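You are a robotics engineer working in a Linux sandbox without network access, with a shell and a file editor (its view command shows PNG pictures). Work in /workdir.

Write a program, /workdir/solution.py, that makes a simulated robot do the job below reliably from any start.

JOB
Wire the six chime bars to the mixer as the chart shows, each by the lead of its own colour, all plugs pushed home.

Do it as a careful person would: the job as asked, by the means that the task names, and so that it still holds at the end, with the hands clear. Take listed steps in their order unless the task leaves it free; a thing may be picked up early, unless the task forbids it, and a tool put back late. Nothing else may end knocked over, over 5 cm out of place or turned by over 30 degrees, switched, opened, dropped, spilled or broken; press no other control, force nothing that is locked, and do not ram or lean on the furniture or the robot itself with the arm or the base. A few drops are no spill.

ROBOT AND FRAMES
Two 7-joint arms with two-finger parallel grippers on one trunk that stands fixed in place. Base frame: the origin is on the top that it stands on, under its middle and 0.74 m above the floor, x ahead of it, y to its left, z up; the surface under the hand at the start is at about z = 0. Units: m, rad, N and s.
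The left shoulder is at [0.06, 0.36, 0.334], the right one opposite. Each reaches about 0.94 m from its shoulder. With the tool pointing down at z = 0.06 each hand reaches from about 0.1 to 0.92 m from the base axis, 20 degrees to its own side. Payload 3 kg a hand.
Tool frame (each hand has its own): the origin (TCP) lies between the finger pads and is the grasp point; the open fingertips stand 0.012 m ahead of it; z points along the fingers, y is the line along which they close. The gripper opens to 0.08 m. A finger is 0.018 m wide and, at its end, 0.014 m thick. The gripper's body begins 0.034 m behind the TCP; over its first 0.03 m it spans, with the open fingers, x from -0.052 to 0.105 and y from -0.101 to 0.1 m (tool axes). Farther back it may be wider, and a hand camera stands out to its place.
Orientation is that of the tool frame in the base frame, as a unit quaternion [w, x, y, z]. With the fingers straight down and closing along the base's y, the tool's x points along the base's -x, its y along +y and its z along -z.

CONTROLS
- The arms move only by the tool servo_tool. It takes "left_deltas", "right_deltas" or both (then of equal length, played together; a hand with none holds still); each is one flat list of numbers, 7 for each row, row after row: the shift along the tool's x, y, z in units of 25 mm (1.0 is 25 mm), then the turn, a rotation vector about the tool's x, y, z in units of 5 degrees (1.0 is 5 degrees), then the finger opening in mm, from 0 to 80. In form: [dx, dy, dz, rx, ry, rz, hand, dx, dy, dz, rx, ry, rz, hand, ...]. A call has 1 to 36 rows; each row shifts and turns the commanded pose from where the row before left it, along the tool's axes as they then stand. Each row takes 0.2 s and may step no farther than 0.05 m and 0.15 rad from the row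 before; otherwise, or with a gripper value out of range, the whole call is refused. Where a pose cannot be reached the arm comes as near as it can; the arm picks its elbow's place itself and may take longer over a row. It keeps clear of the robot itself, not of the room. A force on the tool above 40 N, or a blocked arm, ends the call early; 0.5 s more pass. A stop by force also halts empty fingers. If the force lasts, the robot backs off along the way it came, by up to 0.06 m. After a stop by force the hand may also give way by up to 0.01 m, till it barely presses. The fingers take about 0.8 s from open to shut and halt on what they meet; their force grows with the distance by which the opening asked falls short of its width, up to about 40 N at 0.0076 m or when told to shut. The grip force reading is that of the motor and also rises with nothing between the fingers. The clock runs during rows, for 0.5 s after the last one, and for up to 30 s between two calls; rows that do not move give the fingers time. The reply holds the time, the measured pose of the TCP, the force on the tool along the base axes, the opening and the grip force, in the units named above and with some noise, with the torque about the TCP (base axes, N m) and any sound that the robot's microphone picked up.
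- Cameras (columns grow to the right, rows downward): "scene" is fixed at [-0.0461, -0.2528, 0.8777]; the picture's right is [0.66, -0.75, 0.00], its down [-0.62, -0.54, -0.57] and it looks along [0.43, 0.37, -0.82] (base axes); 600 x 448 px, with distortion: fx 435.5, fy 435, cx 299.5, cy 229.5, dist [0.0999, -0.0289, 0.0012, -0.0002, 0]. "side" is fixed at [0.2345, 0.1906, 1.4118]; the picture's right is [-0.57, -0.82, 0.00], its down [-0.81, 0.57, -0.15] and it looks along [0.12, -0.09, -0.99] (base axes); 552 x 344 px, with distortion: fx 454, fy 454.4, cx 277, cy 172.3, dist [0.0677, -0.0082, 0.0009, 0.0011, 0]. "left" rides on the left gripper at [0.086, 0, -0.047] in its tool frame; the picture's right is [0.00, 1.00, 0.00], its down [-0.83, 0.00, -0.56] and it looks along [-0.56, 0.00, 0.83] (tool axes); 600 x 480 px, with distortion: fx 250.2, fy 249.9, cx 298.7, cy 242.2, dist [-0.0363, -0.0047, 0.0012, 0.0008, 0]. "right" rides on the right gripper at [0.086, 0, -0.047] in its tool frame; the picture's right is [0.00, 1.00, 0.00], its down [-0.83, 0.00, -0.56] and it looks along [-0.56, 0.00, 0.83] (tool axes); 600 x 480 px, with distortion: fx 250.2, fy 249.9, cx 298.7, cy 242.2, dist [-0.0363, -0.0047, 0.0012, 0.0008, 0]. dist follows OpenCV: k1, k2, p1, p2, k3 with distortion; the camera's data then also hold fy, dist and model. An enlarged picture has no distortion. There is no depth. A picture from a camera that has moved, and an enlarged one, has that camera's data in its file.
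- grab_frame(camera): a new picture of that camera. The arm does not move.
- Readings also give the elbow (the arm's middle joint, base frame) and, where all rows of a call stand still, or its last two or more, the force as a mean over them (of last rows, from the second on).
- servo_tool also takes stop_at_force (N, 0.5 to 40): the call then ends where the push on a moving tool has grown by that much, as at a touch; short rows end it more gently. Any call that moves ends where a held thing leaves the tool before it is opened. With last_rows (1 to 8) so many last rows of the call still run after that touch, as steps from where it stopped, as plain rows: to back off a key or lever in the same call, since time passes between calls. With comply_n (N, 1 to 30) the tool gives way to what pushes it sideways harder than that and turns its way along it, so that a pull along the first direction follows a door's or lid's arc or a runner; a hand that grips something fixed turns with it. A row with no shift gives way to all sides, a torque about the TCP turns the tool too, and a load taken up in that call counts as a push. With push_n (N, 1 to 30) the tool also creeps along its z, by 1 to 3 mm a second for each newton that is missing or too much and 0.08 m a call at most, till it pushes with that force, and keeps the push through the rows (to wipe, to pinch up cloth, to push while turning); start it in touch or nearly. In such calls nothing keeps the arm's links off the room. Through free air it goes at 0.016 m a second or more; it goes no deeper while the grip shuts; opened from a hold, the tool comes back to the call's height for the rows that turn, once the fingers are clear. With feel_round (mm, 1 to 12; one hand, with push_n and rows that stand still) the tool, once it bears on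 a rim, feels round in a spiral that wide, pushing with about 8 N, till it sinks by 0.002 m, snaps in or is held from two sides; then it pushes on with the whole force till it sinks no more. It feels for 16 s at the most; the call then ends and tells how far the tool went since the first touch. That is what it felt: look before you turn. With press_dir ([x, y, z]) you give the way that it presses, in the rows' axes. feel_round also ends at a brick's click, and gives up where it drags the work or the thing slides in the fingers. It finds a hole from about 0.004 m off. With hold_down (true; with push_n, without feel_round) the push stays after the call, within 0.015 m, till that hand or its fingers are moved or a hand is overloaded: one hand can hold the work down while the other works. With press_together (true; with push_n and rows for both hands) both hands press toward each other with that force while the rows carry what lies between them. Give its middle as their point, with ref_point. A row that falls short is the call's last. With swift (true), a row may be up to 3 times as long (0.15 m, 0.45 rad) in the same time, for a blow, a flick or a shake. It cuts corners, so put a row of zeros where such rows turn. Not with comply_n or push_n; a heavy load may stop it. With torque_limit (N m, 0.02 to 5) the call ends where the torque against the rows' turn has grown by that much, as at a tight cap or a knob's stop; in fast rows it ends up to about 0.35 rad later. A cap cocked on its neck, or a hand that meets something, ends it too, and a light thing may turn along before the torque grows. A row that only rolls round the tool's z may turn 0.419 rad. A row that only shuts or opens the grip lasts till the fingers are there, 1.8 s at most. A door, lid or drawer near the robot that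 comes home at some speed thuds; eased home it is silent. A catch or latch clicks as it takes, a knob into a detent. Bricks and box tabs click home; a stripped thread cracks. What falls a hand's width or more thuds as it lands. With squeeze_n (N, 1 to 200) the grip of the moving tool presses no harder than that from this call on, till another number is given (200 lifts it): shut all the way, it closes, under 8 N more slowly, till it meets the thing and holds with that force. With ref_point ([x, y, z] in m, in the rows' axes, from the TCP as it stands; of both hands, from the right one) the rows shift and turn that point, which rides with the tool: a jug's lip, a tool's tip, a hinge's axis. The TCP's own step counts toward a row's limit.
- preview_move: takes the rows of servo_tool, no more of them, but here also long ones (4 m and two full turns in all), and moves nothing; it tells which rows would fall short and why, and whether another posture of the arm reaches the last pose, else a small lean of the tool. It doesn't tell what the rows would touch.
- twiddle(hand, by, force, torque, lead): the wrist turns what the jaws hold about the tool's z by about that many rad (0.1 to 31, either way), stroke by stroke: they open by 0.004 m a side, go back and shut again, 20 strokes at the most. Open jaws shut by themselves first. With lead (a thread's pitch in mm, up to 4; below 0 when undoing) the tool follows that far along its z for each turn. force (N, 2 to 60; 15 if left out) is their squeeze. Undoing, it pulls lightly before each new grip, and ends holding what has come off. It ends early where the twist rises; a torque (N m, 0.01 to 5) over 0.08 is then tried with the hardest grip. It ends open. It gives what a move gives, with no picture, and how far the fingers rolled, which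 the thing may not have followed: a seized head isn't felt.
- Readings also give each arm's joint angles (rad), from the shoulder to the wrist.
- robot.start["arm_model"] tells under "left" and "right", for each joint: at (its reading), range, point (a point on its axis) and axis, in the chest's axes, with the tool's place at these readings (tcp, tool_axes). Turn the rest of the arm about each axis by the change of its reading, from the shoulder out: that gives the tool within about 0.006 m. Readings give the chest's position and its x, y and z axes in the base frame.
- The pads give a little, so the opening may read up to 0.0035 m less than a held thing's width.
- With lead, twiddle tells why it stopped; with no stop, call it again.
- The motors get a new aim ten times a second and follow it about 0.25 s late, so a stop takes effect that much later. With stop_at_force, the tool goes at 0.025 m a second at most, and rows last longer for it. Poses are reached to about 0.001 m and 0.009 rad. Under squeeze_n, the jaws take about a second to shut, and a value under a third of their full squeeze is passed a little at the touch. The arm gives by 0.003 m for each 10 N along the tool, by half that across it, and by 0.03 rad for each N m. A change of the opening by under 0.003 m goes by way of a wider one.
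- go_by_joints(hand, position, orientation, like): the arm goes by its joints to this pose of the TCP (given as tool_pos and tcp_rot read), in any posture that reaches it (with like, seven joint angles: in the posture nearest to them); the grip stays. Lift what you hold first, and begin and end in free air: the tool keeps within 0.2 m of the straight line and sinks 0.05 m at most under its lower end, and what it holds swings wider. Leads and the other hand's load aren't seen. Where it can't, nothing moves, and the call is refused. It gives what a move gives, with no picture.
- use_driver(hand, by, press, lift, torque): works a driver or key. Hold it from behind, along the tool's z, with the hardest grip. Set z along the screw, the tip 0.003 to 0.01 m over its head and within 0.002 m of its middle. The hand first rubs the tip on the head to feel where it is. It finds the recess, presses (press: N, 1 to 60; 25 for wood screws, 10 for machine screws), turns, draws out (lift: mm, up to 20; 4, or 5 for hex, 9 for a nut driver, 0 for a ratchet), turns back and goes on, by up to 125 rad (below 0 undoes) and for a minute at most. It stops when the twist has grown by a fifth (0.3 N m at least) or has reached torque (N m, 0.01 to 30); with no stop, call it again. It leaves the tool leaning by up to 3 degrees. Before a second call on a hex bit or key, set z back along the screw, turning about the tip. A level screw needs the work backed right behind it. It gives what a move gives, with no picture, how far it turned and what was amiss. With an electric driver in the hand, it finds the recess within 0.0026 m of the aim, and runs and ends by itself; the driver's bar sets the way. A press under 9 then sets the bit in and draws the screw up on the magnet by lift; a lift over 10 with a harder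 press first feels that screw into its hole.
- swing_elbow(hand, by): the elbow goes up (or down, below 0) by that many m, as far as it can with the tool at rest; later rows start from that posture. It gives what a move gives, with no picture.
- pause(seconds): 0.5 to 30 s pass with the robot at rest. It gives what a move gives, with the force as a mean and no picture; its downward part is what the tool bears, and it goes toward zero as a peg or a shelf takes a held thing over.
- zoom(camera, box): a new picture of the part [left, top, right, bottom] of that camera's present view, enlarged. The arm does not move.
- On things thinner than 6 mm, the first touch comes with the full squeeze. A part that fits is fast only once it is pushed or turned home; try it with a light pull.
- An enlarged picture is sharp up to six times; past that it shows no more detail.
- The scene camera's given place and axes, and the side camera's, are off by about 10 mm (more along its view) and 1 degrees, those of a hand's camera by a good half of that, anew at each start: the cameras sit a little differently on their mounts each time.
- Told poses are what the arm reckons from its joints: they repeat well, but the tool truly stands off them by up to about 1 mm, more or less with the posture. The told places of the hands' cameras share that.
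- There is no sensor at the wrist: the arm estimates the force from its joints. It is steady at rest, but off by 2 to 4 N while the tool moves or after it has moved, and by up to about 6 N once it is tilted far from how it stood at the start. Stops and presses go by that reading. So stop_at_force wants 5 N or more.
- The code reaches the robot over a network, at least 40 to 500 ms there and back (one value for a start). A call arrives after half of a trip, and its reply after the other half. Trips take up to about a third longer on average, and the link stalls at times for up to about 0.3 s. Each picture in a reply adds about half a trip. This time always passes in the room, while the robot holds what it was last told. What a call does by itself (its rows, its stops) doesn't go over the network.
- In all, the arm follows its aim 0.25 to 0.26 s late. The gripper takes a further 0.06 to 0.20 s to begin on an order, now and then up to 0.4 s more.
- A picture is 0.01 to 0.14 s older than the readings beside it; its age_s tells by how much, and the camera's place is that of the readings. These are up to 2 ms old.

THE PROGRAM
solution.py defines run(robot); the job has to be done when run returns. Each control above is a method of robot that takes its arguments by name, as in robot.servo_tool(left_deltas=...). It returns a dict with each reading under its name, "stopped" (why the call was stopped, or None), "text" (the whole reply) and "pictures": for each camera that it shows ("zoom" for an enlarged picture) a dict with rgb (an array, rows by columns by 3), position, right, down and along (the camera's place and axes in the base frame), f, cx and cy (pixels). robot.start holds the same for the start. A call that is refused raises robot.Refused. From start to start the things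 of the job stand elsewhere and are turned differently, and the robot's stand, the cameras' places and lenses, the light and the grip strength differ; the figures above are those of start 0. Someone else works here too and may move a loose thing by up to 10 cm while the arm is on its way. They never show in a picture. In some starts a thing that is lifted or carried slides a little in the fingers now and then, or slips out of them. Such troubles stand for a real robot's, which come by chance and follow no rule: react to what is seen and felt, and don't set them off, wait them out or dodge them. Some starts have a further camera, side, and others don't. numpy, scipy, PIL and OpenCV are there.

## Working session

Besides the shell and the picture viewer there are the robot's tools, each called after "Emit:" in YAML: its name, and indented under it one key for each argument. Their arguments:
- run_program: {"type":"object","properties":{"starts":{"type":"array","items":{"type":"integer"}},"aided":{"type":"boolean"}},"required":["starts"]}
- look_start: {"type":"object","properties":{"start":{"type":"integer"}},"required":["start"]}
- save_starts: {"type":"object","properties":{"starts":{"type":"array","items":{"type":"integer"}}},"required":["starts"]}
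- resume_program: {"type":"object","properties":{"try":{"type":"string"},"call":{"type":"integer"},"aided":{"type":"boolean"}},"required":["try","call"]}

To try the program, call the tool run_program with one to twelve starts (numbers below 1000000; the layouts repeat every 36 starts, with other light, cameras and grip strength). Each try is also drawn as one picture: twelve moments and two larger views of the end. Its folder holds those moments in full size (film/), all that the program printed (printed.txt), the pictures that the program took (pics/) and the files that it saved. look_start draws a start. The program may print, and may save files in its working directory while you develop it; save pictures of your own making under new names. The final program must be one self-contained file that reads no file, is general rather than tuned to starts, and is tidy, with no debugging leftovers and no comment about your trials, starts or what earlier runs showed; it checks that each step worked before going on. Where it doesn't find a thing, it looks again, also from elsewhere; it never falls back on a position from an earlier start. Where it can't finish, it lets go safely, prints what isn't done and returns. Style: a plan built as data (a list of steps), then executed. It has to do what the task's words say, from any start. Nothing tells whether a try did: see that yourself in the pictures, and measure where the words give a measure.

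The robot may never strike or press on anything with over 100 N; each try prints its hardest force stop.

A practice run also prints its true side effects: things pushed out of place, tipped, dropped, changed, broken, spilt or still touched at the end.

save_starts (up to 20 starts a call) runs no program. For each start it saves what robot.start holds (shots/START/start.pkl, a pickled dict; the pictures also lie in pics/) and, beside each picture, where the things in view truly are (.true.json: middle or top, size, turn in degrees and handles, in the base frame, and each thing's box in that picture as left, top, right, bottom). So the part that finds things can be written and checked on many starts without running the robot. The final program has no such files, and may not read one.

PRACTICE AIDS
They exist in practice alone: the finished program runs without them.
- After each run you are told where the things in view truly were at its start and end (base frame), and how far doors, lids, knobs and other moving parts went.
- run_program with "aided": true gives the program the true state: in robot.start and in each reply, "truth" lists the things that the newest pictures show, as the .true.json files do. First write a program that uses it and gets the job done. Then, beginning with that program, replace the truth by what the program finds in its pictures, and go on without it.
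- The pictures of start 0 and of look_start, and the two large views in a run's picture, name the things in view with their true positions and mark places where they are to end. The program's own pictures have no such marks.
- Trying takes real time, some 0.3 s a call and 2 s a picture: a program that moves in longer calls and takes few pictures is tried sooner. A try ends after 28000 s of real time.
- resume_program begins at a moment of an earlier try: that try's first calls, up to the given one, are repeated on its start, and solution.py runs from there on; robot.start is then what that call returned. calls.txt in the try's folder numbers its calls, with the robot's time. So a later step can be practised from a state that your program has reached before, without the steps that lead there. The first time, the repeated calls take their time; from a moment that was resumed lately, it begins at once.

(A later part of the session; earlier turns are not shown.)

```bash
cd /workdir; wc -l src/*; cat mk.sh; cat src/a_head.py src/b_view.py src/c_arm.py
```

```text
  119 src/a_head.py
  105 src/b_view.py
  197 src/c_arm.py
  142 src/d_row.py
   63 src/dev.py
  272 src/e_leads.py
  142 src/f_scene.py
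  180 src/g_room.py
  183 src/h_sort.py
  226 src/i_plug.py
  139 src/j_plan.py
 1768 total
#!/bin/bash
cd /workdir; cat src/[a-z]_*.py "$@" src/dev.py > solution.py; python3 -m py_compile solution.py && date
"""Wire six chime bars to the mixer as the chart shows, each by the lead of its own colour.

The hand cameras find the row of bars, calibrate themselves on the mixer and read the chart.
Leads that lie too near the row for the hand are raked out; then each plug is picked up,
measured in the fingers, pushed into its socket and checked.
"""
from contextlib import suppress
from dataclasses import dataclass, replace
from itertools import islice

import cv2
import numpy as np
from scipy import ndimage
from scipy.optimize import least_squares, linear_sum_assignment
from scipy.spatial.transform import Rotation

HANDS = ("left", "right")
OTHER, SIDE = {"left": "right", "right": "left"}, {"left": 1, "right": -1}
COLOURS = ("red", "orange", "yellow", "green", "blue", "purple")
HUES = np.array([9.0, 27.0, 50.0, 115.0, 223.0, 272.0])
SATURATIONS = np.array([0.48, 0.56, 0.52, 0.30, 0.28, 0.23])
UP = np.array([0.0, 0.0, 1.0])

# The row, in its own frame: u into the sockets, v to the left, z up from the table.
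SOCKET_Z, SOCKET_RING = 0.035, 0.0042
INPUT_V = (2.5 - np.arange(6)) * 0.035
BAR_V = np.array([0.32, 0.25, 0.18, -0.18, -0.25, -0.32])
BAR_HALF, MIXER_HALF, ROW_HALF = 0.023, 0.1175, 0.343
ROW_TOP, ROW_DEPTH, MIXER_DEPTH = 0.064, 0.18, 0.097
WALL_U, WALL_V = 0.33, 0.85
LAMP_U, LAMP_RADIUS = 0.0508, 0.0037

# A lead.
BARREL_LENGTH, BARREL_RADIUS = 0.035, 0.007
PIN_LENGTH, RELIEF_LENGTH, RELIEF_RADIUS = 0.030, 0.009, 0.0044
CABLE_LENGTH, CABLE_RADIUS = 0.41, 0.0023
STAND_OFF = PIN_LENGTH + 0.025

# The hand, in its tool frame.
CAMERA_AT = np.array([0.086, 0.0, -0.0465])
CAMERA_AXES = np.array([[0.0, 1.0, 0.0], [-0.827, 0.0, -0.562], [-0.562, 0.0, 0.827]])
FINGERTIP, FINGER_HALF_WIDTH, FINGER_THICK = 0.012, 0.009, 0.014
WRIST_LENGTH = 0.21
HAND_BODY = np.array(
    [(x, y, z) for y in np.linspace(-0.101, 0.101, 27)
     for x, z in ((-0.033, -0.064), (-0.03, -0.048), (-0.026, -0.034), (0, -0.034), (0.026, -0.034), (0.03, -0.048), (0.033, -0.064))]
    + [(x, y, z) for y in np.linspace(-0.03, 0.03, 5)
       for x, z in ((-0.055, -0.065), (-0.055, -0.05), (-0.04, -0.05), (0.06, -0.04), (0.085, -0.034), (0.108, -0.04))])
HAND_OUTLINE = np.array([(x, y, -0.05) for x in (-0.033, 0.033) for y in np.linspace(-0.101, 0.101, 7)]
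                        + [(x, y, -0.05) for x, half in ((0, 0.101), (-0.055, 0.03), (0.07, 0.03), (0.108, 0.03)) for y in (-half, half)])


class Setback(Exception):
    """A step did not work out."""


# ---------------------------------------------------------------- geometry

def unit(v):
    return np.asarray(v, float) / np.linalg.norm(v)


def wrap(angle):
    return (angle + np.pi) % (2 * np.pi) - np.pi


def heading(yaw):
    return np.stack([np.cos(yaw), np.sin(yaw), 0.0 * yaw], -1)


def turn(vector):
    return Rotation.from_rotvec(vector).as_matrix()


def attitude(yaw, pitch=0.0):
    """Tool axes with the fingers down, the camera looking along yaw, the fingertips swung ahead by pitch."""
    return turn(np.multiply.outer(yaw, UP)) @ turn([0, -pitch, 0]) @ np.diag([-1.0, 1.0, -1.0])


def yaw_of(axes):
    return np.arctan2(-axes[1, 0], -axes[0, 0])


def raised(pose, height):
    return np.r_[pose[0][:2], height], pose[1]


def shifted(pose, shift):
    return pose[0] + shift, pose[1]


def placed(points, pose):
    """Points of the tool frame in the base frame, for one pose or for many."""
    return pose[0][..., None, :] + points @ np.swapaxes(pose[1], -1, -2)


def plane_points(origin, right, down, columns, rows, step):
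    a = np.arange(columns[0], columns[1] + step / 2, step)
    b = np.arange(rows[0], rows[1] + step / 2, step)
    return np.asarray(origin) + a[None, :, None] * np.asarray(right) + b[:, None, None] * np.asarray(down)


@dataclass
class Row:
    """Where the row stands: the middle of the mixer's front, and the way the sockets lead."""
    x: float
    y: float
    yaw: float

    @property
    def axes(self):
        return turn([0, 0, self.yaw])

    def to_base(self, u, v, z):
        return np.stack(np.broadcast_arrays(u, v, z), -1) @ self.axes.T + [self.x, self.y, 0]

    def to_row(self, points):
        return (np.asarray(points) - [self.x, self.y, 0]) @ self.axes


# ---------------------------------------------------------------- pictures

class View:
    """A picture with its camera; mount is the camera's offset (shift, turn) from its told place."""

    def __init__(self, picture, hand, mount):
        self.rgb, self.hand = picture["rgb"], hand
        self.told_at = np.array(picture["position"], float)
        left, _, right = np.linalg.svd(np.array([picture[k] for k in ("right", "down", "along")], float))
        self.told_axes = left @ right
        self.focal = np.array([picture["f"], picture.get("fy", picture["f"])], float)
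        self.centre = np.array([picture["cx"], picture["cy"]], float)
        self.dist = np.array(picture.get("dist", np.zeros(5)), float)
        self.remount(mount)

    def remount(self, mount):
        self.at = self.told_at + mount[:3] @ self.told_axes
        self.axes = turn(mount[3:]).T @ self.told_axes

    def project(self, points):
        local = (np.asarray(points) - self.at) @ self.axes.T
        depth = np.maximum(local[..., 2], 1e-3)
        x, y = local[..., 0] / depth, local[..., 1] / depth
        k1, k2, p1, p2, k3 = self.dist
        r = np.minimum(x * x + y * y, 4.0)
        gain = 1 + r * (k1 + r * (k2 + r * k3))
        bent = [x * gain + 2 * p1 * x * y + p2 * (r + 2 * x * x), y * gain + p1 * (r + 2 * y * y) + 2 * p2 * x * y]
        return np.stack(bent, -1) * self.focal + self.centre

    def rays(self, pixels):
        flat = (np.asarray(pixels, float).reshape(-1, 1, 2) - self.centre) / self.focal
        flat = cv2.undistortPoints(flat, np.eye(3), self.dist).reshape(-1, 2)
        return np.c_[flat, np.ones(len(flat))] @ self.axes

    def on_plane(self, pixels, point, normal):
        rays = self.rays(pixels)
        return self.at + rays * (np.dot(point - self.at, normal) / (rays @ normal))[:, None]

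    def shows(self, points, margin=2):
        pixels = self.project(points)
        return np.all((pixels >= margin) & (pixels < np.array(self.rgb.shape[1::-1]) - 1 - margin), axis=-1)

    def sample(self, points, image=None, how=cv2.INTER_LINEAR):
        """The picture (or a map of its size) at a grid of points of the room."""
        pixels = np.clip(self.project(points), -9, 9999).astype(np.float32)
        return cv2.remap(self.rgb if image is None else image, pixels[..., 0], pixels[..., 1], how)


def white_gain(pixels):
    """Channel gains that give the plain table in these pixels a standard pale tint."""
    pixels = pixels.reshape(-1, 3).astype(np.float32)
    top = pixels.max(1)
    plain = pixels[(pixels.min(1) > 0.55 * top) & (top > 0.6 * np.median(top)) & (top < 250)]
    table = np.median(plain if len(plain) > 100 else pixels, axis=0) + 1
    return (np.array([0.72, 0.70, 0.61]) / table).astype(np.float32)


def paint_labels(rgb, gain):
    """For each pixel the index of the lead colour that it shows, or -1."""
    hsv = cv2.cvtColor(cv2.GaussianBlur(rgb.astype(np.float32) * gain, (0, 0), 0.6), cv2.COLOR_RGB2HSV)
    hue, saturation, value = hsv[..., 0], hsv[..., 1], hsv[..., 2]
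    off = np.abs((hue[..., None] - HUES.astype(np.float32) + 180) % 360 - 180)
    label = off.argmin(-1)
    vivid = (saturation > SATURATIONS[label]) & (saturation * value > 0.09) & (off.min(-1) < 30)
    return np.where(vivid, label, -1).astype(np.int8)


def best_peak(scores):
    """Sub-pixel (column, row) and height of the highest inner peak of a map."""
    inner = scores[1:-1, 1:-1]
    j, i = np.add(np.unravel_index(inner.argmax(), inner.shape), 1)

    def vertex(a, b, c):
        return float(np.clip(0.5 * (a - c) / min(a - 2 * b + c, -1e-9), -1, 1))

    return np.array([i + vertex(*scores[j, i - 1:i + 2]), j + vertex(*scores[j - 1:j + 2, i])]), scores[j, i]


def mark_scores(view, points, step, kind):
    """How well a round mark fits at each point of a grid: a mixer lamp, or a socket's bright ring."""
    image = view.sample(points).astype(np.float32)
    n = int(round(0.006 / step))
    radius = np.hypot(*np.mgrid[-n:n + 1, -n:n + 1]) * step
    if kind == "lamp":
        signal = image[..., 1] - (image[..., 0] + image[..., 2]) / 2
        pattern = 1 / (1 + np.exp((radius - LAMP_RADIUS) / 0.0004))
    elif kind == "ring":
        signal = image.mean(2)
        pattern = np.exp(-((radius - SOCKET_RING) / 0.0006) ** 2)
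    else:
        signal = image.max(2) - image.min(2)
        pattern = 1 / (1 + np.exp((SOCKET_RING + 0.0003 - radius) / 0.0004))
    scores = cv2.matchTemplate(signal, pattern.astype(np.float32), cv2.TM_CCOEFF_NORMED)
    return np.pad(np.nan_to_num(scores), n)


def find_mark(view, near, right, down, kind, reach):
    """The point of a plane, within reach of near, at which the view shows that mark; or None."""
    step, half = 0.00025, reach + 0.0065
    points = plane_points(near, right, down, (-half, half), (-half, half), step)
    (i, j), score = best_peak(mark_scores(view, points, step, kind))
    found = points[0, 0] + step * (i * right + j * down)
    return found if score > 0.55 and view.shows(found, 8) else None


# ---------------------------------------------------------------- arms

class Chain:
    """Kinematics of one arm."""

    def __init__(self, model, chest_at, chest_axes):
        frame = np.array(chest_axes, float).T
        self.rest = np.array(model["at"], float)
        self.low, self.high = np.array(model["range"], float).T
        self.points = np.array(model["point"]) @ frame.T + chest_at
        self.spins = np.array([unit(a) for a in model["axis"]]) @ frame.T
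        self.tcp = frame @ model["tcp"] + chest_at
        self.tool = frame @ np.array(model["tool_axes"], float).T

    def forward(self, joints):
        """Tool position and axes, and a point and the direction of each joint's axis."""
        steps = Rotation.from_rotvec(self.spins * (joints - self.rest)[:, None]).as_matrix()
        axes, shift, points, spins = np.eye(3), np.zeros(3), [], []
        for point, spin, step in zip(self.points, self.spins, steps):
            points.append(axes @ point + shift)
            spins.append(axes @ spin)
            shift = shift + axes @ (point - step @ point)
            axes = axes @ step
        return axes @ self.tcp + shift, axes @ self.tool, np.array(points), np.array(spins)

    def solve(self, position, axes, margin=0.05):
        """Joint angles with the elbow up that reach a pose clear of their limits; or None."""
        offset = position - self.points[0]
        azimuth = np.arctan2(offset[1], offset[0])
        sign = np.sign(self.spins[0, 2])
        twist = sign * (azimuth - yaw_of(axes))
        middle = (self.low[6] + self.high[6]) / 2
        liked = np.array([sign * azimuth, 0.0, 0.0, 2.2, 0.0, 1.0, middle + wrap(twist - middle)])
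        low, high = self.low + margin, self.high - margin
        joints = np.clip(liked, low, high)
        for count in range(60):
            at, now, points, spins = self.forward(joints)
            error = np.r_[position - at, 0.3 * Rotation.from_matrix(axes @ now.T).as_rotvec()]
            if np.abs(error).max() < 3e-4:
                return joints if abs(joints[2]) < 1.3 and abs(joints[4]) < 2.0 else None
            jacobian = np.r_[np.cross(spins, at - points).T, 0.3 * spins.T]
            weight = np.array([1.0, 1.0, 0.3, 1.0, 1.0, 1.0, 1.0])
            for _ in range(2):
                step = weight * (jacobian.T @ np.linalg.solve(jacobian * weight @ jacobian.T + 1e-4 * np.eye(6), error))
                weight = np.where(((joints <= low) & (step < 0)) | ((joints >= high) & (step > 0)), 0.0, weight)
            joints = np.clip(joints + step * min(1.0, 0.4 / (np.abs(step).max() + 1e-12)), low, high)
        return None

    @staticmethod
    def tucked(swivel):
        """Joint angles that hold the hand high over the shoulder, with the first joint at swivel."""
        return np.array([swivel, -0.7, 0.0, 1.3, 0.0, 1.5, 0.0])

    def bearing(self, pose):
        """The wrist's distance and direction from the shoulder, and the tool's yaw against that direction."""
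        x, y, _ = pose[0] - WRIST_LENGTH * pose[1][:, 2] - self.points[0]
        azimuth = np.arctan2(y, x)
        middle = -0.45 * np.sign(self.spins[0, 2]) * (self.low[6] + self.high[6]) / 2
        return np.hypot(x, y), azimuth, middle + wrap(yaw_of(pose[1]) - azimuth - middle)

    def eased(self, pose):
        """The nearest pose that needs no swing of the elbow."""
        radius, azimuth, twist = self.bearing(pose)
        limits = np.sort(-np.sign(self.spins[0, 2]) * np.array([self.low[6] + 0.25, self.high[6] - 0.25]))
        outward = max(0.0, 0.31 - radius) if pose[0][2] < 0.3 else 0.0
        return pose[0] + outward * heading(azimuth), turn((np.clip(twist, *limits) - twist) * UP) @ pose[1]


class Rig:
    """The robot: its moves and its hand cameras."""

    def __init__(self, robot):
        self.robot, self.reading = robot, robot.start
        start = robot.start
        self.chain = {h: Chain(start["arm_model"][h], np.array(start["chest position"]), start["chest axes"])
                      for h in HANDS}
        self.lens = {h: start["pictures"][h] for h in HANDS}
        self.aim = {h: self.pose(h) for h in HANDS}
        self.opening = {h: min(80.0, 1000 * start[h + "_grip_width"]) for h in HANDS}
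        self.mount = {h: np.zeros(6) for h in HANDS}
        self.gain = {h: white_gain(start["pictures"][h]["rgb"]) for h in HANDS}

    def pose(self, hand):
        w, x, y, z = self.reading[hand + "_tcp_rot"]
        return np.array(self.reading[hand + "_tool_pos"], float), Rotation.from_quat([x, y, z, w]).as_matrix()

    def joints(self, hand):
        return np.array(self.reading[hand + "_joint angles"], float)

    def width(self, hand):
        return self.reading[hand + "_grip_width"]

    def force(self, hand):
        return np.array(self.reading[hand + "_wrist_force"], float)

    def rows(self, hand, way, stride, swing):
        at, axes = self.aim[hand]
        rows = []
        for goal, goal_axes in way:
            spin = Rotation.from_matrix(axes.T @ goal_axes).as_rotvec()
            count = max(1, int(np.ceil(max(np.linalg.norm(goal - at) / stride, np.linalg.norm(spin) / swing))))
            for _ in range(count):
                rows.append([*(axes.T @ (goal - at) / count / 0.025), *(np.degrees(spin / count) / 5), self.opening[hand]])
                axes = axes @ turn(spin / count)
            at = goal
        return rows

    def play(self, hand, rows, **options):
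        for first in range(0, len(rows), 36):
            flat = [float(value) for row in rows[first:first + 36] for value in row]
            try:
                self.reading = self.robot.servo_tool(**{hand + "_deltas": flat}, **options)
            except self.robot.Refused as refusal:
                raise Setback(f"a move of the {hand} hand was refused: {refusal}")
            if self.reading["stopped"]:
                self.aim[hand] = self.pose(hand)
                return False
        return True

    def move(self, hand, *way, stride=0.04, swing=0.13, opening=None, rest=0, **options):
        """Straight lines through the poses of way; tells whether the hand got to the last."""
        if opening is not None:
            self.opening[hand] = opening
        still = [[0] * 6 + [self.opening[hand]]] * rest
        if not self.play(hand, self.rows(hand, way, stride, swing) + still, **options):
            return False
        if way:
            self.aim[hand] = way[-1]
        (at, axes), (goal, goal_axes) = self.pose(hand), self.aim[hand]
        if np.linalg.norm(at - goal) > 0.008 or Rotation.from_matrix(axes.T @ goal_axes).magnitude() > 0.06:
            self.aim[hand] = at, axes
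            return False
        return True

    def grip(self, hand, opening):
        self.move(hand, opening=opening, rest=1)

    def arc(self, hand, goal):
        """Poses that lead past the shoulder to a goal, with the wrist turning the way that its joint allows."""
        chain, (at, axes) = self.chain[hand], self.aim[hand]
        start, end = np.array(chain.bearing((at, axes))), np.array(chain.bearing(goal))
        swing = end[1:].sum() - start[1:].sum()
        tilt = Rotation.from_matrix((turn(swing * UP) @ axes).T @ goal[1]).as_rotvec()
        way = []
        for t in np.linspace(0, 1, 2 + int(max(np.linalg.norm(goal[0] - at) / 0.07, abs(swing) / 0.3)))[1:-1]:
            pose = at + t * (goal[0] - at), turn(t * swing * UP) @ axes @ turn(t * tilt)
            radius, azimuth, _ = chain.bearing(pose)
            least, _, twist = start + t * (end - start)
            way.append((pose[0] + max(0.0, min(least, 0.3) - radius) * heading(azimuth),
                        turn((azimuth + twist - yaw_of(pose[1])) * UP) @ pose[1]))
        return way + [goal]

    def swing(self, hand, joints):
        """Goes through free air to a posture; tells whether the arm got there."""
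        position, axes = self.chain[hand].forward(joints)[:2]
        x, y, z, w = Rotation.from_matrix(axes).as_quat()
        try:
            self.reading = self.robot.go_by_joints(hand=hand, position=position.tolist(),
                                                   orientation=[float(k) for k in (w, x, y, z)], like=joints.tolist())
        except self.robot.Refused:
            return False
        arrived = not self.reading["stopped"] and np.linalg.norm(self.pose(hand)[0] - position) < 0.008
        self.aim[hand] = (position, axes) if arrived else self.pose(hand)
        return arrived

    def settle(self, seconds=0.5):
        self.reading = self.robot.pause(seconds=seconds)

    def look(self, hand):
        return View(self.robot.grab_frame(camera=hand)["pictures"][hand], hand, self.mount[hand])

    def camera(self, hand, pose=None):
        """What the hand's camera would see from a pose, without taking a picture."""
        at, axes = pose or self.pose(hand)
        right, down, along = CAMERA_AXES @ axes.T
        told = dict(self.lens[hand], position=at + axes @ CAMERA_AT, right=right, down=down, along=along)
        return View(told, hand, self.mount[hand])

    def zoom(self, hand, points, margin=8):
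        """An enlarged picture of the part of the hand's view that holds these points."""
        camera = self.camera(hand)
        size = np.array(camera.rgb.shape[1::-1])
        pixels = camera.project(np.reshape(points, (-1, 3)))
        low, high = np.clip(pixels.min(0) - margin, 0, size), np.clip(pixels.max(0) + margin, 0, size)
        half = size / 2 * np.clip(((high - low) / size).max(), 1 / 6, 0.98)
        middle = np.clip((low + high) / 2, half, size - half)
        box = [int(round(k)) for k in (*(middle - half), *(middle + half))]
        return View(self.robot.zoom(camera=hand, box=box)["pictures"]["zoom"], hand, self.mount[hand])


def view_pose(target, distance, yaw, elevation, above=8.0):
    """Tool pose whose camera looks down at target by elevation degrees, and shows it clear of the fingers."""
    axes = attitude(yaw, np.radians(56 - elevation + above))
    sight = np.cos(np.radians(elevation)) * heading(yaw) - np.sin(np.radians(elevation)) * UP
    return target - distance * sight - axes @ CAMERA_AT, axes
```

```bash
cd /workdir; cat src/e_leads.py src/f_scene.py
```

```text
# ---------------------------------------------------------------- the leads

@dataclass
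class Plug:
    """A plug by the middle of its barrel and the direction of its pin."""
    colour: int
    centre: np.ndarray
    axis: np.ndarray
    score: float = 1.0

    @property
    def yaw(self):
        return float(np.arctan2(self.axis[1], self.axis[0]))

    @property
    def rise(self):
        return float(np.arcsin(self.axis[2]))

    def point(self, ahead):
        return self.centre + np.multiply.outer(ahead, self.axis)

    def corners(self, back, front, half):
        """The corners of a box round a stretch of the plug's axis."""
        aside = unit(np.cross(UP, self.axis))
        return np.array([self.point(s) + a * aside + b * np.cross(self.axis, aside)
                         for s in (back, front) for a in (-half, half) for b in (-half, half)])

    def into(self, pose):
        """The plug in the tool frame of a pose."""
        return replace(self, centre=(self.centre - pose[0]) @ pose[1], axis=self.axis @ pose[1])

    def out_of(self, pose):
        """A plug of the tool frame in the base frame."""
        return replace(self, centre=pose[0] + pose[1] @ self.centre, axis=pose[1] @ self.axis)


def silhouette(view, points, grow):
    """Mask of the pixels that a convex body with these corners covers."""
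    mask = np.zeros(view.rgb.shape[:2], np.uint8)
    hull = cv2.convexHull(np.clip(view.project(np.reshape(points, (-1, 3))), -9999, 9999).round().astype(np.int32))
    cv2.fillConvexPoly(mask, hull, 1)
    cv2.polylines(mask, [hull], True, 1, 2 * grow + 1)
    return mask > 0


def lead_labels(view, gain, row, seated):
    """Colour labels of a view without the painted bars and the seated plugs."""
    labels = paint_labels(view.rgb, gain)
    for k, v in enumerate(BAR_V):
        box = row.to_base(*np.meshgrid([0, ROW_DEPTH], [v - BAR_HALF, v + BAR_HALF], [0, 0.056]))
        labels[silhouette(view, box, 2) & (labels == k)] = -1
    for plug in seated:
        labels[silhouette(view, plug.corners(-0.02, 0.018, 0.008), 2) & (labels == plug.colour)] = -1
    return labels


def barrel_template(angle):
    """Masks of a barrel seen from above and of the strips beside it, on a millimetre grid."""
    j, i = np.mgrid[-24:25, -24:25]
    along, across = np.abs(j * np.cos(angle) + i * np.sin(angle)), np.abs(i * np.cos(angle) - j * np.sin(angle))
    body = np.clip(18 - along, 0, 1) * np.clip(7 - across, 0, 1)
    beside = np.clip(18 - along, 0, 1) * np.clip(across - 8.5, 0, 1) * np.clip(13.5 - across, 0, 1)
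    return (body / body.sum()).astype(np.float32), (beside / beside.sum()).astype(np.float32)


class Table:
    """The leads as some views show them, on a millimetre grid of the row's frame (rows u, columns v)."""
    STEP = 0.001
    ANGLES = np.radians(np.arange(0, 180, 5))
    TEMPLATES = [barrel_template(angle) for angle in ANGLES]

    def __init__(self, row, views, gain, seated, us, vs, level=None):
        self.row, self.corner, self.views, self.seated = row, np.array([us[0], vs[0]]), views, list(seated)
        u, v = np.meshgrid(np.arange(*us, self.STEP), np.arange(*vs, self.STEP), indexing="ij")
        on_row = (u > 0.004) & (np.abs(v) < ROW_HALF + 0.04)
        self.height = np.where(on_row, ROW_TOP + BARREL_RADIUS, 0.006) if level is None else np.full(u.shape, level)
        points = row.to_base(u, v, self.height)
        self.labels = np.full(u.shape, -1, np.int8)
        self.bright = np.zeros(u.shape, np.float32)
        self.seen = np.zeros(u.shape, bool)
        self.paint = [lead_labels(view, gain, row, self.seated) for view in views]
        for view, paint in zip(views, self.paint):
            fresh = view.shows(points) & ~self.seen
            self.labels[fresh] = view.sample(points, paint, cv2.INTER_NEAREST)[fresh]
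            self.bright[fresh] = (view.sample(points) * gain).max(2)[fresh]
            self.seen |= fresh
        self.plugs = [plug for colour in range(6) for plug in self.find_plugs(colour)]

    def cells(self, points):
        cells = ((self.row.to_row(points)[..., :2] - self.corner) / self.STEP).round().astype(int)
        return cells[..., 0].clip(0, self.seen.shape[0] - 1), cells[..., 1].clip(0, self.seen.shape[1] - 1)

    def place(self, j, i):
        u, v = self.corner + self.STEP * np.array([j, i])
        return self.row.to_base(u, v, self.height[int(round(j)), int(round(i))] + 0.001)

    def find_plugs(self, colour):
        """The barrels of a colour, the best fitting first."""
        own = np.pad(self.labels == colour, 50).astype(np.float32)
        hidden = np.pad((self.labels >= 0) & (self.labels != colour), 50).astype(np.float32)
        thick = cv2.blur(own, (11, 11)) > 0.72
        plugs = []
        for j, i in cv2.connectedComponentsWithStats(thick.astype(np.uint8))[3][1:, ::-1].round().astype(int):
            part = np.s_[j - 40:j + 41, i - 40:i + 41]
            scores = np.array([cv2.matchTemplate(own[part] + 0.6 * hidden[part], body, cv2.TM_CCORR)
                               - 0.7 * cv2.matchTemplate(own[part], beside, cv2.TM_CCORR) for body, beside in self.TEMPLATES])
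            weights = np.clip(scores - scores.max() + 0.03, 0, None)
            k, dj, di = np.nonzero(weights)
            weights = weights[k, dj, di]
            angle = np.angle(np.sum(weights * np.exp(2j * self.ANGLES[k]))) / 2
            at = np.array([j - 66 + np.average(dj, weights=weights), i - 66 + np.average(di, weights=weights)])
            if scores.max() > 0.6 and np.all((at >= 0) & (at < np.array(self.seen.shape) - 1)):
                plug = Plug(colour, self.place(*at), heading(self.row.yaw + angle), float(scores.max()))
                plugs.append(max((plug, replace(plug, axis=-plug.axis)), key=self.tail_score))
        plugs.sort(key=lambda plug: plug.centre[2] * 4 - plug.score - 0.2 * self.tail_score(plug))
        return [p for n, p in enumerate(plugs) if all(np.linalg.norm(p.centre - q.centre) > 0.016 for q in plugs[:n])][:2]

    def strip(self, plug, ahead, aside):
        """The cells of a rectangle that is laid out along a plug."""
        along = heading(plug.yaw)
        return self.cells(plane_points(plug.centre, along, np.cross(UP, along), ahead, aside, self.STEP))

    def clutter(self, plug, ahead, aside):
        """How many square millimetres of such a rectangle other leads cover."""
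        labels = self.labels[self.strip(plug, ahead, aside)]
        return np.sum((labels >= 0) & (labels != plug.colour))

    def loops(self, plug, ahead):
        """The colours of the wired leads that cross a stretch of a plug's axis."""
        labels, ends = self.labels[self.strip(plug, ahead, (-0.007, 0.007))], [other.colour for other in self.seated]
        return {colour for colour in ends if ends.count(colour) == 2 and np.sum(labels == colour) > 20}

    def others(self, plug):
        return [other for other in self.plugs + self.seated if other is not plug]

    def shows(self, plug):
        """Whether a plug's paint is seen where the rear of its barrel would be."""
        points = plane_points(plug.centre, plug.axis, np.cross(UP, plug.axis), (-0.014, -0.005), (-0.004, 0.004), self.STEP)
        return any(np.mean(view.sample(points, paint, cv2.INTER_NEAREST) == plug.colour) > 0.7 for view, paint in zip(self.views, self.paint))

    def painted(self, colour):
        """The points of the table that a lead covers."""
        return self.row.to_base(*(self.corner + self.STEP * np.argwhere(self.labels == colour)).T, CABLE_RADIUS)

    def stretches(self, colour):
        """Straight bits of a lead's cable, wherever they are seen."""
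        painted, stretches = self.painted(colour), []
        for point in painted[::10]:
            if all(np.linalg.norm(point - stretch.centre) > 0.02 for stretch in stretches):
                near = painted[np.linalg.norm(painted - point, axis=1) < 0.016]
                spread, ways = np.linalg.eigh(np.cov(near.T, bias=True))
                if spread[2] > 0.008 ** 2 and spread[1] < 0.0025 ** 2:
                    stretches.append(Plug(colour, near.mean(0), ways[:, 2]))
        return stretches

    def trace(self, plug):
        """Points a centimetre apart along a plug's cable, as far as it can be followed."""
        painted = self.painted(plug.colour)
        points, way = [np.r_[plug.point(-0.028)[:2], CABLE_RADIUS]], -heading(plug.yaw)
        while len(points) < 36:
            offsets = painted - points[-1]
            distance = np.linalg.norm(offsets, axis=1)
            for steps in (1, 2, 3, 4):
                near = (np.abs(distance - 0.01 * steps) < 0.003) & (offsets @ way > (0.7 + 0.04 * steps) * distance)
                if near.sum() > 5:
                    break
            else:
                break
            step = unit(np.median(offsets[near], axis=0))
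            points += [points[-1] + 0.01 * (k + 1) * step for k in range(steps)]
            way = unit(way + 2 * step)
        return np.array(points)

    def tail_score(self, plug):
        """How much the rear end of a barrel looks like one: a black sleeve, then its cable."""
        sleeve = self.strip(plug, (-0.026, -0.019), (-0.003, 0.003))
        dark = np.clip((0.4 - self.bright[sleeve]) / 0.2, 0, 1) * self.seen[sleeve] * (self.labels[sleeve] < 0)
        cable = self.labels[self.strip(plug, (-0.046, -0.030), (-0.005, 0.005))] == plug.colour
        return dark.mean() + cable.any(0).mean()


def paint_edges(plug, view, held):
    """Where a view shows the plug's paint end: points, their tangents, and the ways that lead off the paint.

    On a held plug the stretch in the fingers' shade is left out."""
    sight = view.at - plug.centre
    behind = -sight @ plug.axis
    toward = unit(sight + behind * plug.axis)
    half, radius = BARREL_LENGTH / 2 - 0.0005, BARREL_RADIUS - 0.0001
    edge = np.arccos(min(0.99, radius / (sight @ toward)))
    stations = np.array([-0.0155, -0.014, 0.0135, 0.0155]) if held else np.linspace(-half, half, 14)[1:-1]
    marks = [(s, radius, side * edge, 0, 1) for side in (-1, 1) for s in stations]
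    for end in (-half, half):
        facing = -behind / end > 1
        arc = np.linspace(edge, 2 * np.pi - edge, 17) if facing else np.linspace(-edge, edge, 13)
        marks += [(end, radius, angle, np.sign(end), 1) for angle in arc[1:-1] if not facing or abs(np.sin(angle)) > 0.7]
    if behind > 0.04:
        marks += [(-BARREL_LENGTH / 2, RELIEF_RADIUS, angle, 1e-3, -1) for angle in np.linspace(-1.7, 1.7, 11)]
        marks += [(-BARREL_LENGTH / 2 - RELIEF_LENGTH, CABLE_RADIUS, angle, 1, 1) for angle in np.linspace(-1.0, 1.0, 7)]
    s, r, angle, lengthwise, outward = np.array(marks).T[..., None]
    radial = np.cos(angle) * toward + np.sin(angle) * np.cross(plug.axis, toward)
    tangents = np.where(lengthwise != 0, np.cross(plug.axis, radial), plug.axis)
    return plug.point(s[:, 0]) + r * radial, tangents, outward * radial + lengthwise * plug.axis


def paint_image(rgb, gain, colour):
    """Four channels: the picture with its shades lifted, and how much of a lead colour each pixel holds."""
    image = rgb.astype(np.float32) * gain
    hsv = cv2.cvtColor(cv2.GaussianBlur(image, (0, 0), 1.0), cv2.COLOR_RGB2HSV)
    off = np.abs((hsv[..., 0] - HUES[colour] + 180) % 360 - 180)
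    near = np.clip((17 if colour < 3 else 45) - off, 0, 6) / 6
    vivid = np.clip((hsv[..., 1] - SATURATIONS[colour]) / 0.25 + 0.6, 0, 1)
    return np.dstack([np.sqrt(image), near * vivid * np.clip(hsv[..., 1] * hsv[..., 2] / 0.04 - 1, 0, 1)]).astype(np.float32)


def match_edges(plug, view, image, reach, held):
    """The plug's edge points that the picture shows within reach, their pixels and normals, and how many were sought."""
    points, tangents, outward = paint_edges(plug, view, held)
    pixels = view.project(points)
    normals = (view.project(points + 1e-4 * tangents) - pixels) @ [[0, 1], [-1, 0]]
    away = np.sign(np.sum(normals * (view.project(points + 1e-4 * outward) - pixels), 1))
    normals *= (away / (np.linalg.norm(normals, axis=1) + 1e-12))[:, None]
    scale = view.focal[0] / np.linalg.norm(plug.centre - view.at)
    offsets = np.arange(-reach - 0.0015, reach + 0.0015, 0.00005)
    probes = np.clip(pixels[:, None] + normals[:, None] * offsets[:, None] * scale, -9, 9999).astype(np.float32)
    profile = cv2.remap(image, probes[..., 0], probes[..., 1], cv2.INTER_LINEAR, borderMode=cv2.BORDER_REPLICATE)

    def step(values, n):
        return ndimage.correlate1d(values, np.r_[np.ones(n), 0, -np.ones(n)] / n, axis=1, mode="nearest")[:, 30:-30]

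    offsets = offsets[30:-30]
    strength = np.clip(step(profile[..., 3], 26) / 0.4, 0, 1) * np.linalg.norm(step(profile[..., :3], 9), axis=2)
    best = (strength * (1 - 0.3 * (offsets / reach) ** 2)).argmax(1)
    found = (strength[np.arange(len(best)), best] > 0.06) & view.shows(points)
    edges = pixels + normals * (offsets[best] * scale)[:, None]
    return points[found], edges[found], normals[found] / scale, len(points)


def fit_plug(prior, views, gain, spread, slides=(0.0,), held=False):
    """The plug that best fits the paint's edges in the views; its score is the share of those edges that was found.

    spread gives the likely errors of the prior: ahead, aside, up, in yaw and in rise.
    The search begins at each of the slides along the plug."""
    images = [paint_image(view.rgb, gain, prior.colour) for view in views]
    aside = unit(np.cross(UP, prior.axis))
    frame, spread = np.array([prior.axis, aside, np.cross(prior.axis, aside)]), np.array(spread)

    def posed(x):
        return prior.centre + x[:3] @ frame, turn(x[3] * frame[2] - x[4] * frame[1])

    def fit_from(x):
        for reach in (0.005, 0.003, 0.002, 0.0012):
            centre, spin = posed(x)
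            plug = replace(prior, centre=centre, axis=spin @ prior.axis)
            edges = [match_edges(plug, view, image, reach, held) for view, image in zip(views, images)]

            def errors(x):
                new_centre, new_spin = posed(x)
                return np.concatenate([np.sum((view.project((points - centre) @ spin @ new_spin.T + new_centre) - pixels) * normals, 1)
                                       for view, (points, pixels, normals, _) in zip(views, edges)])

            for _ in range(5):
                error = errors(x)
                slope = np.array([(errors(x + 0.01 * nudge) - error) / 0.01 for nudge in np.diag(spread)])
                weighted = slope / ((reach / 4) ** 2 + error ** 2)
                x = x - spread * np.linalg.solve(weighted @ slope.T + np.eye(5), weighted @ error + x / spread)
        centre, spin = posed(x)
        return Plug(prior.colour, centre, spin @ prior.axis, float(np.sum(np.abs(errors(x)) < 0.0005) / sum(e[3] for e in edges)))

    return max((fit_from(np.array([slide, 0, 0, 0, 0.0])) for slide in slides), key=lambda plug: plug.score)


# ---------------------------------------------------------------- looking round

class Workplace:
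    """What the robot knows of the table, and the ways in which it finds that out."""

    def __init__(self, robot):
        self.rig = Rig(robot)
        self.row = self.inputs = self.table = None
        self.hand = None
        self.sightings, self.seated = [], {}

    def raise_hands(self):
        for hand in HANDS:
            at, axes = self.rig.pose(hand)
            self.rig.move(hand, (np.r_[at[:2], max(at[2] + 0.03, 0.40)], axes))

    def find_row(self):
        """Both hands look down from over the table; where the row isn't in view, they look from farther back."""
        rig = self.rig
        order = HANDS if rig.pose("left")[0][1] + rig.pose("right")[0][1] < 0 else HANDS[::-1]
        for x, y, z, pitch in ((0.36, 0.2, 0.42, -0.15), (0.34, 0.26, 0.55, 0.0), (0.40, 0.17, 0.5, -0.3)):
            for hand in order:
                rig.swing(hand, rig.chain[hand].solve(np.array([x, y * SIDE[hand], z]), attitude(0, pitch)))
            rig.settle()
            found = []
            for hand in HANDS:
                view = rig.look(hand)
                rig.gain[hand] = white_gain(view.rgb[:260])
                found.append((*search_row(view, rig.gain[hand]), hand))
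            self.row, fit, hand = max(found, key=lambda f: f[1])
            if fit > 0.6 and self.sight_mixer(hand, 15) >= 4:
                return
        raise Setback("the row of bars wasn't found")

    def sight_mixer(self, hand, margin=8):
        """Refines the row's place and the cameras' mounts by one more picture; tells how many marks it added."""
        view = self.rig.zoom(hand, mixer_corners(self.row), margin)
        new = sight_marks(view, self.row)
        while len(new) >= 4:
            row, mounts, errors = fit_cameras(self.sightings + new, self.row, self.rig.mount)
            if errors.max() < 3.5:
                self.row, self.rig.mount, self.sightings = row, mounts, self.sightings + new
                return len(new)
            new.pop(int(errors[len(self.sightings):].argmax()))
        return 0

    def overshoot(self, hand, joints):
        """How far the hand, in that posture, gets into the margin before the chart and the walls."""
        u, v, z = self.row.to_row(placed(HAND_OUTLINE, self.rig.chain[hand].forward(joints)[:2])).T
        limit = np.clip(0.10 + 0.35 * (z - 0.08), 0.10, WALL_U - 0.08)
        return max(0.0, (u - limit).max(), v.max() - WALL_V + 0.08)

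    def swing_to(self, hand, goal):
        """Swings an arm to a posture, folding it up on the way where the walls ask for that."""
        now, chain = self.rig.joints(hand), self.rig.chain[hand]
        here, there = chain.tucked(now[0]), chain.tucked(goal[0])

        def cost(route):
            postures = np.concatenate([np.linspace(a, b, 9)[1:] for a, b in zip([now] + route, route)])
            return max(self.overshoot(hand, joints) for joints in postures) + 0.005 * len(route)

        route = min([goal], [here, goal], [there, goal], [here, there, goal], key=cost)
        return all(self.rig.swing(hand, joints) for joints in route)

    def park(self, hand):
        """Holds an arm up high, out of the other's way."""
        rig, chain = self.rig, self.rig.chain[hand]
        goal = min((chain.tucked(swivel) for swivel in (0, 0.4, -0.4, 0.8, -0.8)), key=lambda joints: self.overshoot(hand, joints))
        if np.abs(rig.joints(hand) - goal).max() < 0.1:
            return
        self.rise(hand)
        if not self.swing_to(hand, goal):
            self.travel(hand, (self.row.to_base(-0.13, 0, 0.45), attitude(self.row.yaw)))
            if not self.swing_to(hand, goal):
                raise Setback(f"the {hand} arm couldn't be parked")

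    def rise(self, hand, height=0.14):
        if self.rig.aim[hand][0][2] < height - 0.005:
            self.rig.move(hand, raised(self.rig.aim[hand], height))

    def travel(self, hand, pose):
        rig = self.rig
        easy = rig.chain[hand].eased(pose)
        joints = rig.chain[hand].solve(*easy)
        if joints is not None and self.swing_to(hand, joints) and np.allclose(easy[0], pose[0]) and np.allclose(easy[1], pose[1]):
            return
        if not rig.move(hand, *rig.arc(hand, pose)):
            raise Setback(f"the {hand} hand didn't get to {np.round(pose[0], 2)}")

    def go(self, hand, pose):
        """Brings a hand to a pose in free air, with the other one out of its way."""
        if self.hand != hand:
            self.park(OTHER[hand])
            self.hand = hand
        self.rise(hand)
        self.travel(hand, pose)

    def calibrate(self, hand):
        """Looks at the mixer from several sides, until the camera's mount is known."""
        good = 0
        for distance, yaw, elevation in ((0.27, -0.65, 50), (0.25, 0.55, 45), (0.23, 0, 36), (0.28, -0.3, 42), (0.28, 0.3, 55)):
            pose = view_pose(self.row.to_base(0.02, 0, 0.045), distance, self.row.yaw + yaw * SIDE[hand], elevation)
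            if self.rig.chain[hand].solve(*pose) is not None:
                self.go(hand, pose)
                self.rig.settle()
                good += self.sight_mixer(hand) >= 9
            if good == 3:
                return
        if good < 2:
            raise Setback(f"the {hand} camera couldn't be calibrated")

    def read_chart(self):
        for hand, yaw in ((self.hand, 0.0), (self.hand, 0.25), (OTHER[self.hand], -0.25)):
            try:
                self.go(hand, view_pose(self.row.to_base(0.02, 0, 0.045), 0.23, self.row.yaw + yaw, 36))
                self.rig.settle()
                figures = mixer_figures(self.rig.zoom(hand, mixer_corners(self.row)), self.row)
                self.go(hand, view_pose(self.row.to_base(0.2, 0, 0.2), 0.42, self.row.yaw + yaw, 30, 12))
                self.rig.settle()
                view = self.rig.zoom(hand, chart_points(self.row, 0.02))
                self.inputs = read_chart(view, self.rig.gain[hand], self.row, figures)
                return
            except Setback as setback:
                print(setback)
        raise Setback("the chart couldn't be read")

    def survey(self, across=0.0, hand=None):
        """Maps the leads from high over the table."""
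        hand, row = hand or self.hand, self.row
        poses = [view_pose(row.to_base(-0.17, across, 0), 0.43, row.yaw + yaw, 88, 14) for yaw in (0, np.pi)]
        poses = [pose for pose in poses if self.rig.chain[hand].solve(*pose) is not None]
        if not poses:
            raise Setback(f"the {hand} hand can't get over the table")
        self.go(hand, min(poses, key=lambda pose: abs(self.rig.chain[hand].solve(*pose)[6] - self.rig.joints(hand)[6])))
        self.rig.settle()
        views = [self.rig.zoom(hand, row.to_base(*np.meshgrid([-0.37, 0.115], [across - 0.02 * side, across + 0.46 * side], [0])))
                 for side in (1, -1)]
        self.rig.gain[hand] = white_gain(np.stack([view.rgb for view in views]))
        self.table = Table(row, views, self.rig.gain[hand], self.seated.values(), (-0.46, 0.11), (-0.68, 0.68))
        return self.table
```

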